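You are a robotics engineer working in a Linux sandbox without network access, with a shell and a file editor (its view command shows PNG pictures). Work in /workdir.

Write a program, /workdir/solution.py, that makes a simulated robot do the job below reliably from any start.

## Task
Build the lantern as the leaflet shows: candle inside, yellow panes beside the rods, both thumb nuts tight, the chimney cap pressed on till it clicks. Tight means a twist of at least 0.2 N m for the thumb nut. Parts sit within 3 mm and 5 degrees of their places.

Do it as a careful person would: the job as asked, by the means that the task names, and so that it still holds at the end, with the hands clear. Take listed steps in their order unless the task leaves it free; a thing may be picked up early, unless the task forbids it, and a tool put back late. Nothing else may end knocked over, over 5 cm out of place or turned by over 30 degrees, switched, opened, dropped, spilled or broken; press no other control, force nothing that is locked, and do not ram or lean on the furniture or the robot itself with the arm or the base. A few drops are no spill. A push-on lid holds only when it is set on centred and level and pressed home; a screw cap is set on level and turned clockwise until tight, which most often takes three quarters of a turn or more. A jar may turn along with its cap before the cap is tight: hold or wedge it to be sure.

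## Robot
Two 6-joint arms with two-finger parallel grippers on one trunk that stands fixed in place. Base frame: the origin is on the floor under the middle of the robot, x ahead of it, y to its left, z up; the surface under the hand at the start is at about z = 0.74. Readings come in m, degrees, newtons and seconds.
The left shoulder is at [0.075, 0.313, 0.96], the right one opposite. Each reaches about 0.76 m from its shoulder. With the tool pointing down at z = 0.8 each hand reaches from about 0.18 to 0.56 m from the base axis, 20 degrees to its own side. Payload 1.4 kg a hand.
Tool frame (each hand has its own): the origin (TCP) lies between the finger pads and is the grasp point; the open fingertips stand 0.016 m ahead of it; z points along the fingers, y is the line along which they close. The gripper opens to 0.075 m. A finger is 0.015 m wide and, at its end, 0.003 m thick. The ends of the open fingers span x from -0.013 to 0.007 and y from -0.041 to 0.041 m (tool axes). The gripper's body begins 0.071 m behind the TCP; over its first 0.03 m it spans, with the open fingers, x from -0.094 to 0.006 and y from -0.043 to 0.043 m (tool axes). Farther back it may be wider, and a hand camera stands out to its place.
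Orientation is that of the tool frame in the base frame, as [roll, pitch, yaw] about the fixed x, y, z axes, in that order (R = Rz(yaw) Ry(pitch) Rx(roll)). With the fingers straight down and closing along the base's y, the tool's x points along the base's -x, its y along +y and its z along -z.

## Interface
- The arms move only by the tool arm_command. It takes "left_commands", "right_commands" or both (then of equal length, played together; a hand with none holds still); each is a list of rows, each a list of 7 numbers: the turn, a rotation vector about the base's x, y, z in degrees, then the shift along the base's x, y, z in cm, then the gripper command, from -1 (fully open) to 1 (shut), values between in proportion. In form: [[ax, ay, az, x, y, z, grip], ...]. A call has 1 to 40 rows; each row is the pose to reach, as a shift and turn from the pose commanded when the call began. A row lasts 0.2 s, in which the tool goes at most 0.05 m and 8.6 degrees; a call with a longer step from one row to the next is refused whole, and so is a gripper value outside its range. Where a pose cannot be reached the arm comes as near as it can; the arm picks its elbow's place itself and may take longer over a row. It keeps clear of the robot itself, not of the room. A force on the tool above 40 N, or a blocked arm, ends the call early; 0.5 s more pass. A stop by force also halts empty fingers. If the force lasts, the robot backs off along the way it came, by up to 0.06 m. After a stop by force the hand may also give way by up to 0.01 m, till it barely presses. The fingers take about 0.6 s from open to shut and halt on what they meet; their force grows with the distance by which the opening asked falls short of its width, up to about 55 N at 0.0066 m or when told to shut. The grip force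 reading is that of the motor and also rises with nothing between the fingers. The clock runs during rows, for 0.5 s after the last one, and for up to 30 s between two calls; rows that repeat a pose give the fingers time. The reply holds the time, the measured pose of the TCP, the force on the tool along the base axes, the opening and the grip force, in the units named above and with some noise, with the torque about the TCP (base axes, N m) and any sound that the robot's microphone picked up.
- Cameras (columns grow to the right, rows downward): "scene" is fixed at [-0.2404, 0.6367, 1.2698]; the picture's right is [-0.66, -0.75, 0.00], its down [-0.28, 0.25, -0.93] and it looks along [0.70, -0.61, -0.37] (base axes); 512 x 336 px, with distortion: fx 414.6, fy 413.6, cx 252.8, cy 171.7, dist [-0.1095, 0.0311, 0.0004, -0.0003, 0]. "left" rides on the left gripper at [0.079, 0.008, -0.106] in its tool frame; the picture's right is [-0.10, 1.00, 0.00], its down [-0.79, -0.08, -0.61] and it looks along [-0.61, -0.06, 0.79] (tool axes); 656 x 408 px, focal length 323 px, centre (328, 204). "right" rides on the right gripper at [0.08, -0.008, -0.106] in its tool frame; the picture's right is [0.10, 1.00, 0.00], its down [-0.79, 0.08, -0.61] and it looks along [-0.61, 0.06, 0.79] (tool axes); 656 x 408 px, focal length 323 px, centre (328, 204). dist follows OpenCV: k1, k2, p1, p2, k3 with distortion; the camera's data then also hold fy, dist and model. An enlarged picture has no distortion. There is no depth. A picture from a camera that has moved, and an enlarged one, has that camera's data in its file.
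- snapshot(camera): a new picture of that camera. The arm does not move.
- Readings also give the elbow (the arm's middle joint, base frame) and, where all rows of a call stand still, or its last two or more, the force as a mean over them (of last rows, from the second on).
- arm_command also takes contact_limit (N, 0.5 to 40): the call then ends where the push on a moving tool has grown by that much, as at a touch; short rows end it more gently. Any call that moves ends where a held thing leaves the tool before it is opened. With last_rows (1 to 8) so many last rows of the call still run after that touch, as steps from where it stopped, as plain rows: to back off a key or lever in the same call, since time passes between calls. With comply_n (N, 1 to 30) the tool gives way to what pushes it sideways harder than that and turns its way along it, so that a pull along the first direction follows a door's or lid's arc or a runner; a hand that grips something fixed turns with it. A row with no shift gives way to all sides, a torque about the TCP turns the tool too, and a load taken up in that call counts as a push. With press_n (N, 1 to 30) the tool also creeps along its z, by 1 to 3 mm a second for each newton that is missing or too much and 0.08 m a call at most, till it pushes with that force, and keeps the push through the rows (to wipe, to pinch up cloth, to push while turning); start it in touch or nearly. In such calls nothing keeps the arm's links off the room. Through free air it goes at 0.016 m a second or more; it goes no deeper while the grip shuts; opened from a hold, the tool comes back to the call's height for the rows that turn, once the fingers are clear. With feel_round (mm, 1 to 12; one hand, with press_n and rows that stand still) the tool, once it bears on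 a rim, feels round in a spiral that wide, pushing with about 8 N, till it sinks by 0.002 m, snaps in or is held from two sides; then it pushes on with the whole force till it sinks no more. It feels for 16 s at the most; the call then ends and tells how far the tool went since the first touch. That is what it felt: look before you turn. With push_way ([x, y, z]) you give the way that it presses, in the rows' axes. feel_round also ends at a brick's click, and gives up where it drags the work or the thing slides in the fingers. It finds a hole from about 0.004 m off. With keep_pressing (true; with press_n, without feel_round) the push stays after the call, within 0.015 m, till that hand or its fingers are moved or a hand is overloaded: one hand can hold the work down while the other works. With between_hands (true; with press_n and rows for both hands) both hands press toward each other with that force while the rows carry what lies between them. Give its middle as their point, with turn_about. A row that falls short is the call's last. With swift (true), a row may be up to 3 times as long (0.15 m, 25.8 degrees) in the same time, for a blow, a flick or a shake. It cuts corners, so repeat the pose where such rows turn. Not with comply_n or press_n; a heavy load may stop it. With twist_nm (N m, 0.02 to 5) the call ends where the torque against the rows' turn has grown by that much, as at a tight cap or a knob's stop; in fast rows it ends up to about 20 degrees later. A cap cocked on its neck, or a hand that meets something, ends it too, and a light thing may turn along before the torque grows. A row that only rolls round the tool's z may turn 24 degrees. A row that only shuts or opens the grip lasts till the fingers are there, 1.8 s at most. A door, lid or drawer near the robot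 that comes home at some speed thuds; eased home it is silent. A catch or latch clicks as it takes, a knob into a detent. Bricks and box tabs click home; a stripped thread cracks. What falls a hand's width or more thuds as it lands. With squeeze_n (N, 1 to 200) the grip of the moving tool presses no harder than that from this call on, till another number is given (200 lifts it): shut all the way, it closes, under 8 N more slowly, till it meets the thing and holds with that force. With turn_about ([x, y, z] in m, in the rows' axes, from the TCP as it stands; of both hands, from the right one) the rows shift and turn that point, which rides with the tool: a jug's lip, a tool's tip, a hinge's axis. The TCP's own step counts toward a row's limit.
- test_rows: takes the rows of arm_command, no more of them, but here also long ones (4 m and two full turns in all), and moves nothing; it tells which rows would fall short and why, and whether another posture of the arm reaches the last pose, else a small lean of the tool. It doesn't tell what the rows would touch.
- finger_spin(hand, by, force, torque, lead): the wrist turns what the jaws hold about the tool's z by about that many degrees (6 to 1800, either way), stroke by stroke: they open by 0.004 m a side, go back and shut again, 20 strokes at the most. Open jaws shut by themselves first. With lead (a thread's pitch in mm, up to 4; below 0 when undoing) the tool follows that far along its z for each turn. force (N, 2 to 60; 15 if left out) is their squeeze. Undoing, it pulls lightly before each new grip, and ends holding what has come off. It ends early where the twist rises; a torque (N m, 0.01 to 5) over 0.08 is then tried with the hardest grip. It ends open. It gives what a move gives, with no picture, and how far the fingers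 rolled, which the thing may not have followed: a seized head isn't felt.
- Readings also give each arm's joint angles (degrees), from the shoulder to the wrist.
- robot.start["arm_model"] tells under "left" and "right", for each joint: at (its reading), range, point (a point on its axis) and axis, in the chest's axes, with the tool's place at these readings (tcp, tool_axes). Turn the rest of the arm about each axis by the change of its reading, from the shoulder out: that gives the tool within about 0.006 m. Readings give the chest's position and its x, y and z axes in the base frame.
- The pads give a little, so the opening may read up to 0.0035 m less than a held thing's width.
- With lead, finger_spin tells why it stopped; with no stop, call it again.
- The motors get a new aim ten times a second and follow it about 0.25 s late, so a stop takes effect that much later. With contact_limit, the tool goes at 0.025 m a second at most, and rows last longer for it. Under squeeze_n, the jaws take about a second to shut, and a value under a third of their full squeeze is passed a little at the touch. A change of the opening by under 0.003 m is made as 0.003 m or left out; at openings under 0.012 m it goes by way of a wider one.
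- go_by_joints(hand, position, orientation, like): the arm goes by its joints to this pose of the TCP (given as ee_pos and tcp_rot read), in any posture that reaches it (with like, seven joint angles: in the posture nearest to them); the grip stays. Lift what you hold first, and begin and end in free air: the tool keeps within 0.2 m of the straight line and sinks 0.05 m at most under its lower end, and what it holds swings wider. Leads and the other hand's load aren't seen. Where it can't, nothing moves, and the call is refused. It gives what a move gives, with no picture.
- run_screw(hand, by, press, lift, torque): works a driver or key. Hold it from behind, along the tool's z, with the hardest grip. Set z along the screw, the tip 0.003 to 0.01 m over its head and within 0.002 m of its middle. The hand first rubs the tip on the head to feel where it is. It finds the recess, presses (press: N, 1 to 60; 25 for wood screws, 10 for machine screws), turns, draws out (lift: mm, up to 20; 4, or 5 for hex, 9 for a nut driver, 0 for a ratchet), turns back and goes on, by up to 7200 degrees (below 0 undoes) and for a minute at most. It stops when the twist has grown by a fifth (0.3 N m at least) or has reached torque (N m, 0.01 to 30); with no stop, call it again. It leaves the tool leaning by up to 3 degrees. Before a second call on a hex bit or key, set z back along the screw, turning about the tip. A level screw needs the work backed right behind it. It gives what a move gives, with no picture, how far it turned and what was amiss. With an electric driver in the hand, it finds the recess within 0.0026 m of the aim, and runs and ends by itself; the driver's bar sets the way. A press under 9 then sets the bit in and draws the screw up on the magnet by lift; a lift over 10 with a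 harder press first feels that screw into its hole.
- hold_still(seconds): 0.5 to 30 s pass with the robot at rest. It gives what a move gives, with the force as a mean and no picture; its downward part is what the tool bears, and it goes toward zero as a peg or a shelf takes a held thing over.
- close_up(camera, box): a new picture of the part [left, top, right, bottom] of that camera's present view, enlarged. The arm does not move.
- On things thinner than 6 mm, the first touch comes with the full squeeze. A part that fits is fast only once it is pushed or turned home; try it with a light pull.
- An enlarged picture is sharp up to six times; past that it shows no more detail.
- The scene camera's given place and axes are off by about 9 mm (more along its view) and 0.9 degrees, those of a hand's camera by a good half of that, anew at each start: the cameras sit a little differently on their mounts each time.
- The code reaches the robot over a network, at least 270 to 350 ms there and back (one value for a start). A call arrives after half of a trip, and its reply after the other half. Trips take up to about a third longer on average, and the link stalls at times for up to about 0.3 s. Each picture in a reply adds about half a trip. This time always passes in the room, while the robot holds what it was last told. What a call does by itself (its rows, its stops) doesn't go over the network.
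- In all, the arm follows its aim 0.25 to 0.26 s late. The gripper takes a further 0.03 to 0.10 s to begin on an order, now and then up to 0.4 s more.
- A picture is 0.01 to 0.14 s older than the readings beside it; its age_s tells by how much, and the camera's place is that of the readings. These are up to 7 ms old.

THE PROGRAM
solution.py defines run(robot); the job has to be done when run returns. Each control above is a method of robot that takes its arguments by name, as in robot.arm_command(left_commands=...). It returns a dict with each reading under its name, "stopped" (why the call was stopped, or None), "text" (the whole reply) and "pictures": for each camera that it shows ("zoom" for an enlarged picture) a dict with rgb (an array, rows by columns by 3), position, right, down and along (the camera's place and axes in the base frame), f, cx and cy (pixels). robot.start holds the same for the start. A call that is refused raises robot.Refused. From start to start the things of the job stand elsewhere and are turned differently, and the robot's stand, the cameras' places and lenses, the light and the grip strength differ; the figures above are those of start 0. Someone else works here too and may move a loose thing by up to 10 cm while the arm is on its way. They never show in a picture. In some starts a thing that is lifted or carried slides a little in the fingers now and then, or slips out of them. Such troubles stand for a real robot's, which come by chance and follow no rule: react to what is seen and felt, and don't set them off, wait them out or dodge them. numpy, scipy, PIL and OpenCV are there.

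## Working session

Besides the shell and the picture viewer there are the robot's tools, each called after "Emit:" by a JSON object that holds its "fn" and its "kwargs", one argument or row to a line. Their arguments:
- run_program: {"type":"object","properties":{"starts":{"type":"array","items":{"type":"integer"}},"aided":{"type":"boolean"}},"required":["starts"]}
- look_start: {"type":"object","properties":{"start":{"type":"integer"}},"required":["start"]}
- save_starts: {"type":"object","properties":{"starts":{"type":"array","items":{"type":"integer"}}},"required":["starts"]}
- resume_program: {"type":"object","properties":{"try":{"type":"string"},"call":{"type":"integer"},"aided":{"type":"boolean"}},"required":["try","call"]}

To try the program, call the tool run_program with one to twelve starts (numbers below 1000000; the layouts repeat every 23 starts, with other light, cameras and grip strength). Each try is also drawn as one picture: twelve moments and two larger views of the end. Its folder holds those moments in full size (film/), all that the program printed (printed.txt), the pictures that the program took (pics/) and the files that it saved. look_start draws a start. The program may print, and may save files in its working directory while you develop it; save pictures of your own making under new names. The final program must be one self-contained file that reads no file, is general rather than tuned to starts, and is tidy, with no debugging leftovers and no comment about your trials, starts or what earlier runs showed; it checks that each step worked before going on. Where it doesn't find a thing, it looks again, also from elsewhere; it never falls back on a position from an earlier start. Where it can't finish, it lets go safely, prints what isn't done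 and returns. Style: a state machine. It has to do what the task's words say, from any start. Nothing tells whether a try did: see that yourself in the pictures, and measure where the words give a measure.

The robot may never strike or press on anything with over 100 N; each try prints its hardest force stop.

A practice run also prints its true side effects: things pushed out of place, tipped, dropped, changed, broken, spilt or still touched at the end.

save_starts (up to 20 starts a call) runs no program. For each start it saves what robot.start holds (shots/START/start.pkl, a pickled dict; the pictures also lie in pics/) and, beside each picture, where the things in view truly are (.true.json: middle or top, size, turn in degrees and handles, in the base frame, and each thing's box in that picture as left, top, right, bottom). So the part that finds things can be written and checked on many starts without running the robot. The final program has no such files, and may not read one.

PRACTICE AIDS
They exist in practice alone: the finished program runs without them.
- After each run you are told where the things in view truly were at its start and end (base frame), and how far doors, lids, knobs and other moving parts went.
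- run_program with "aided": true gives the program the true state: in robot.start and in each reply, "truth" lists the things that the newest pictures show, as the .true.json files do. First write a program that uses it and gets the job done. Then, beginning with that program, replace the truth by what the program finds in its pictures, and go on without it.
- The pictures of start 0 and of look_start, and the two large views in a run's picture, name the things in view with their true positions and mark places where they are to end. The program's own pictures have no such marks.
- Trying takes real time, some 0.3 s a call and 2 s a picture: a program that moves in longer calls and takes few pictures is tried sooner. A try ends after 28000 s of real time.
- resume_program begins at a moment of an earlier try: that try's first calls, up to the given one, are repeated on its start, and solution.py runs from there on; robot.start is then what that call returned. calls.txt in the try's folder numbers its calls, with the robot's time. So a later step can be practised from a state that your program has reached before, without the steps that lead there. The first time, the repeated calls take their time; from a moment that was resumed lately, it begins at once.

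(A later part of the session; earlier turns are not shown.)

View /workdir/tmp/a.png

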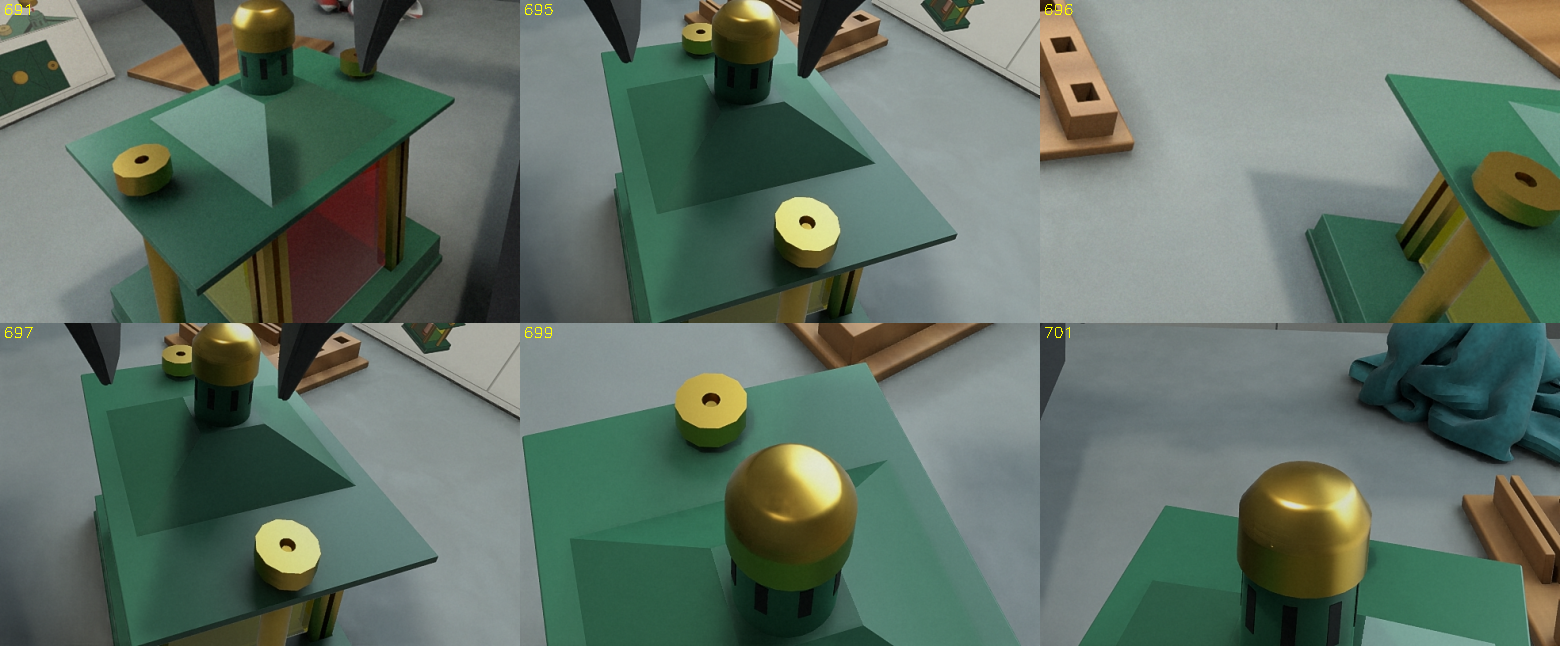

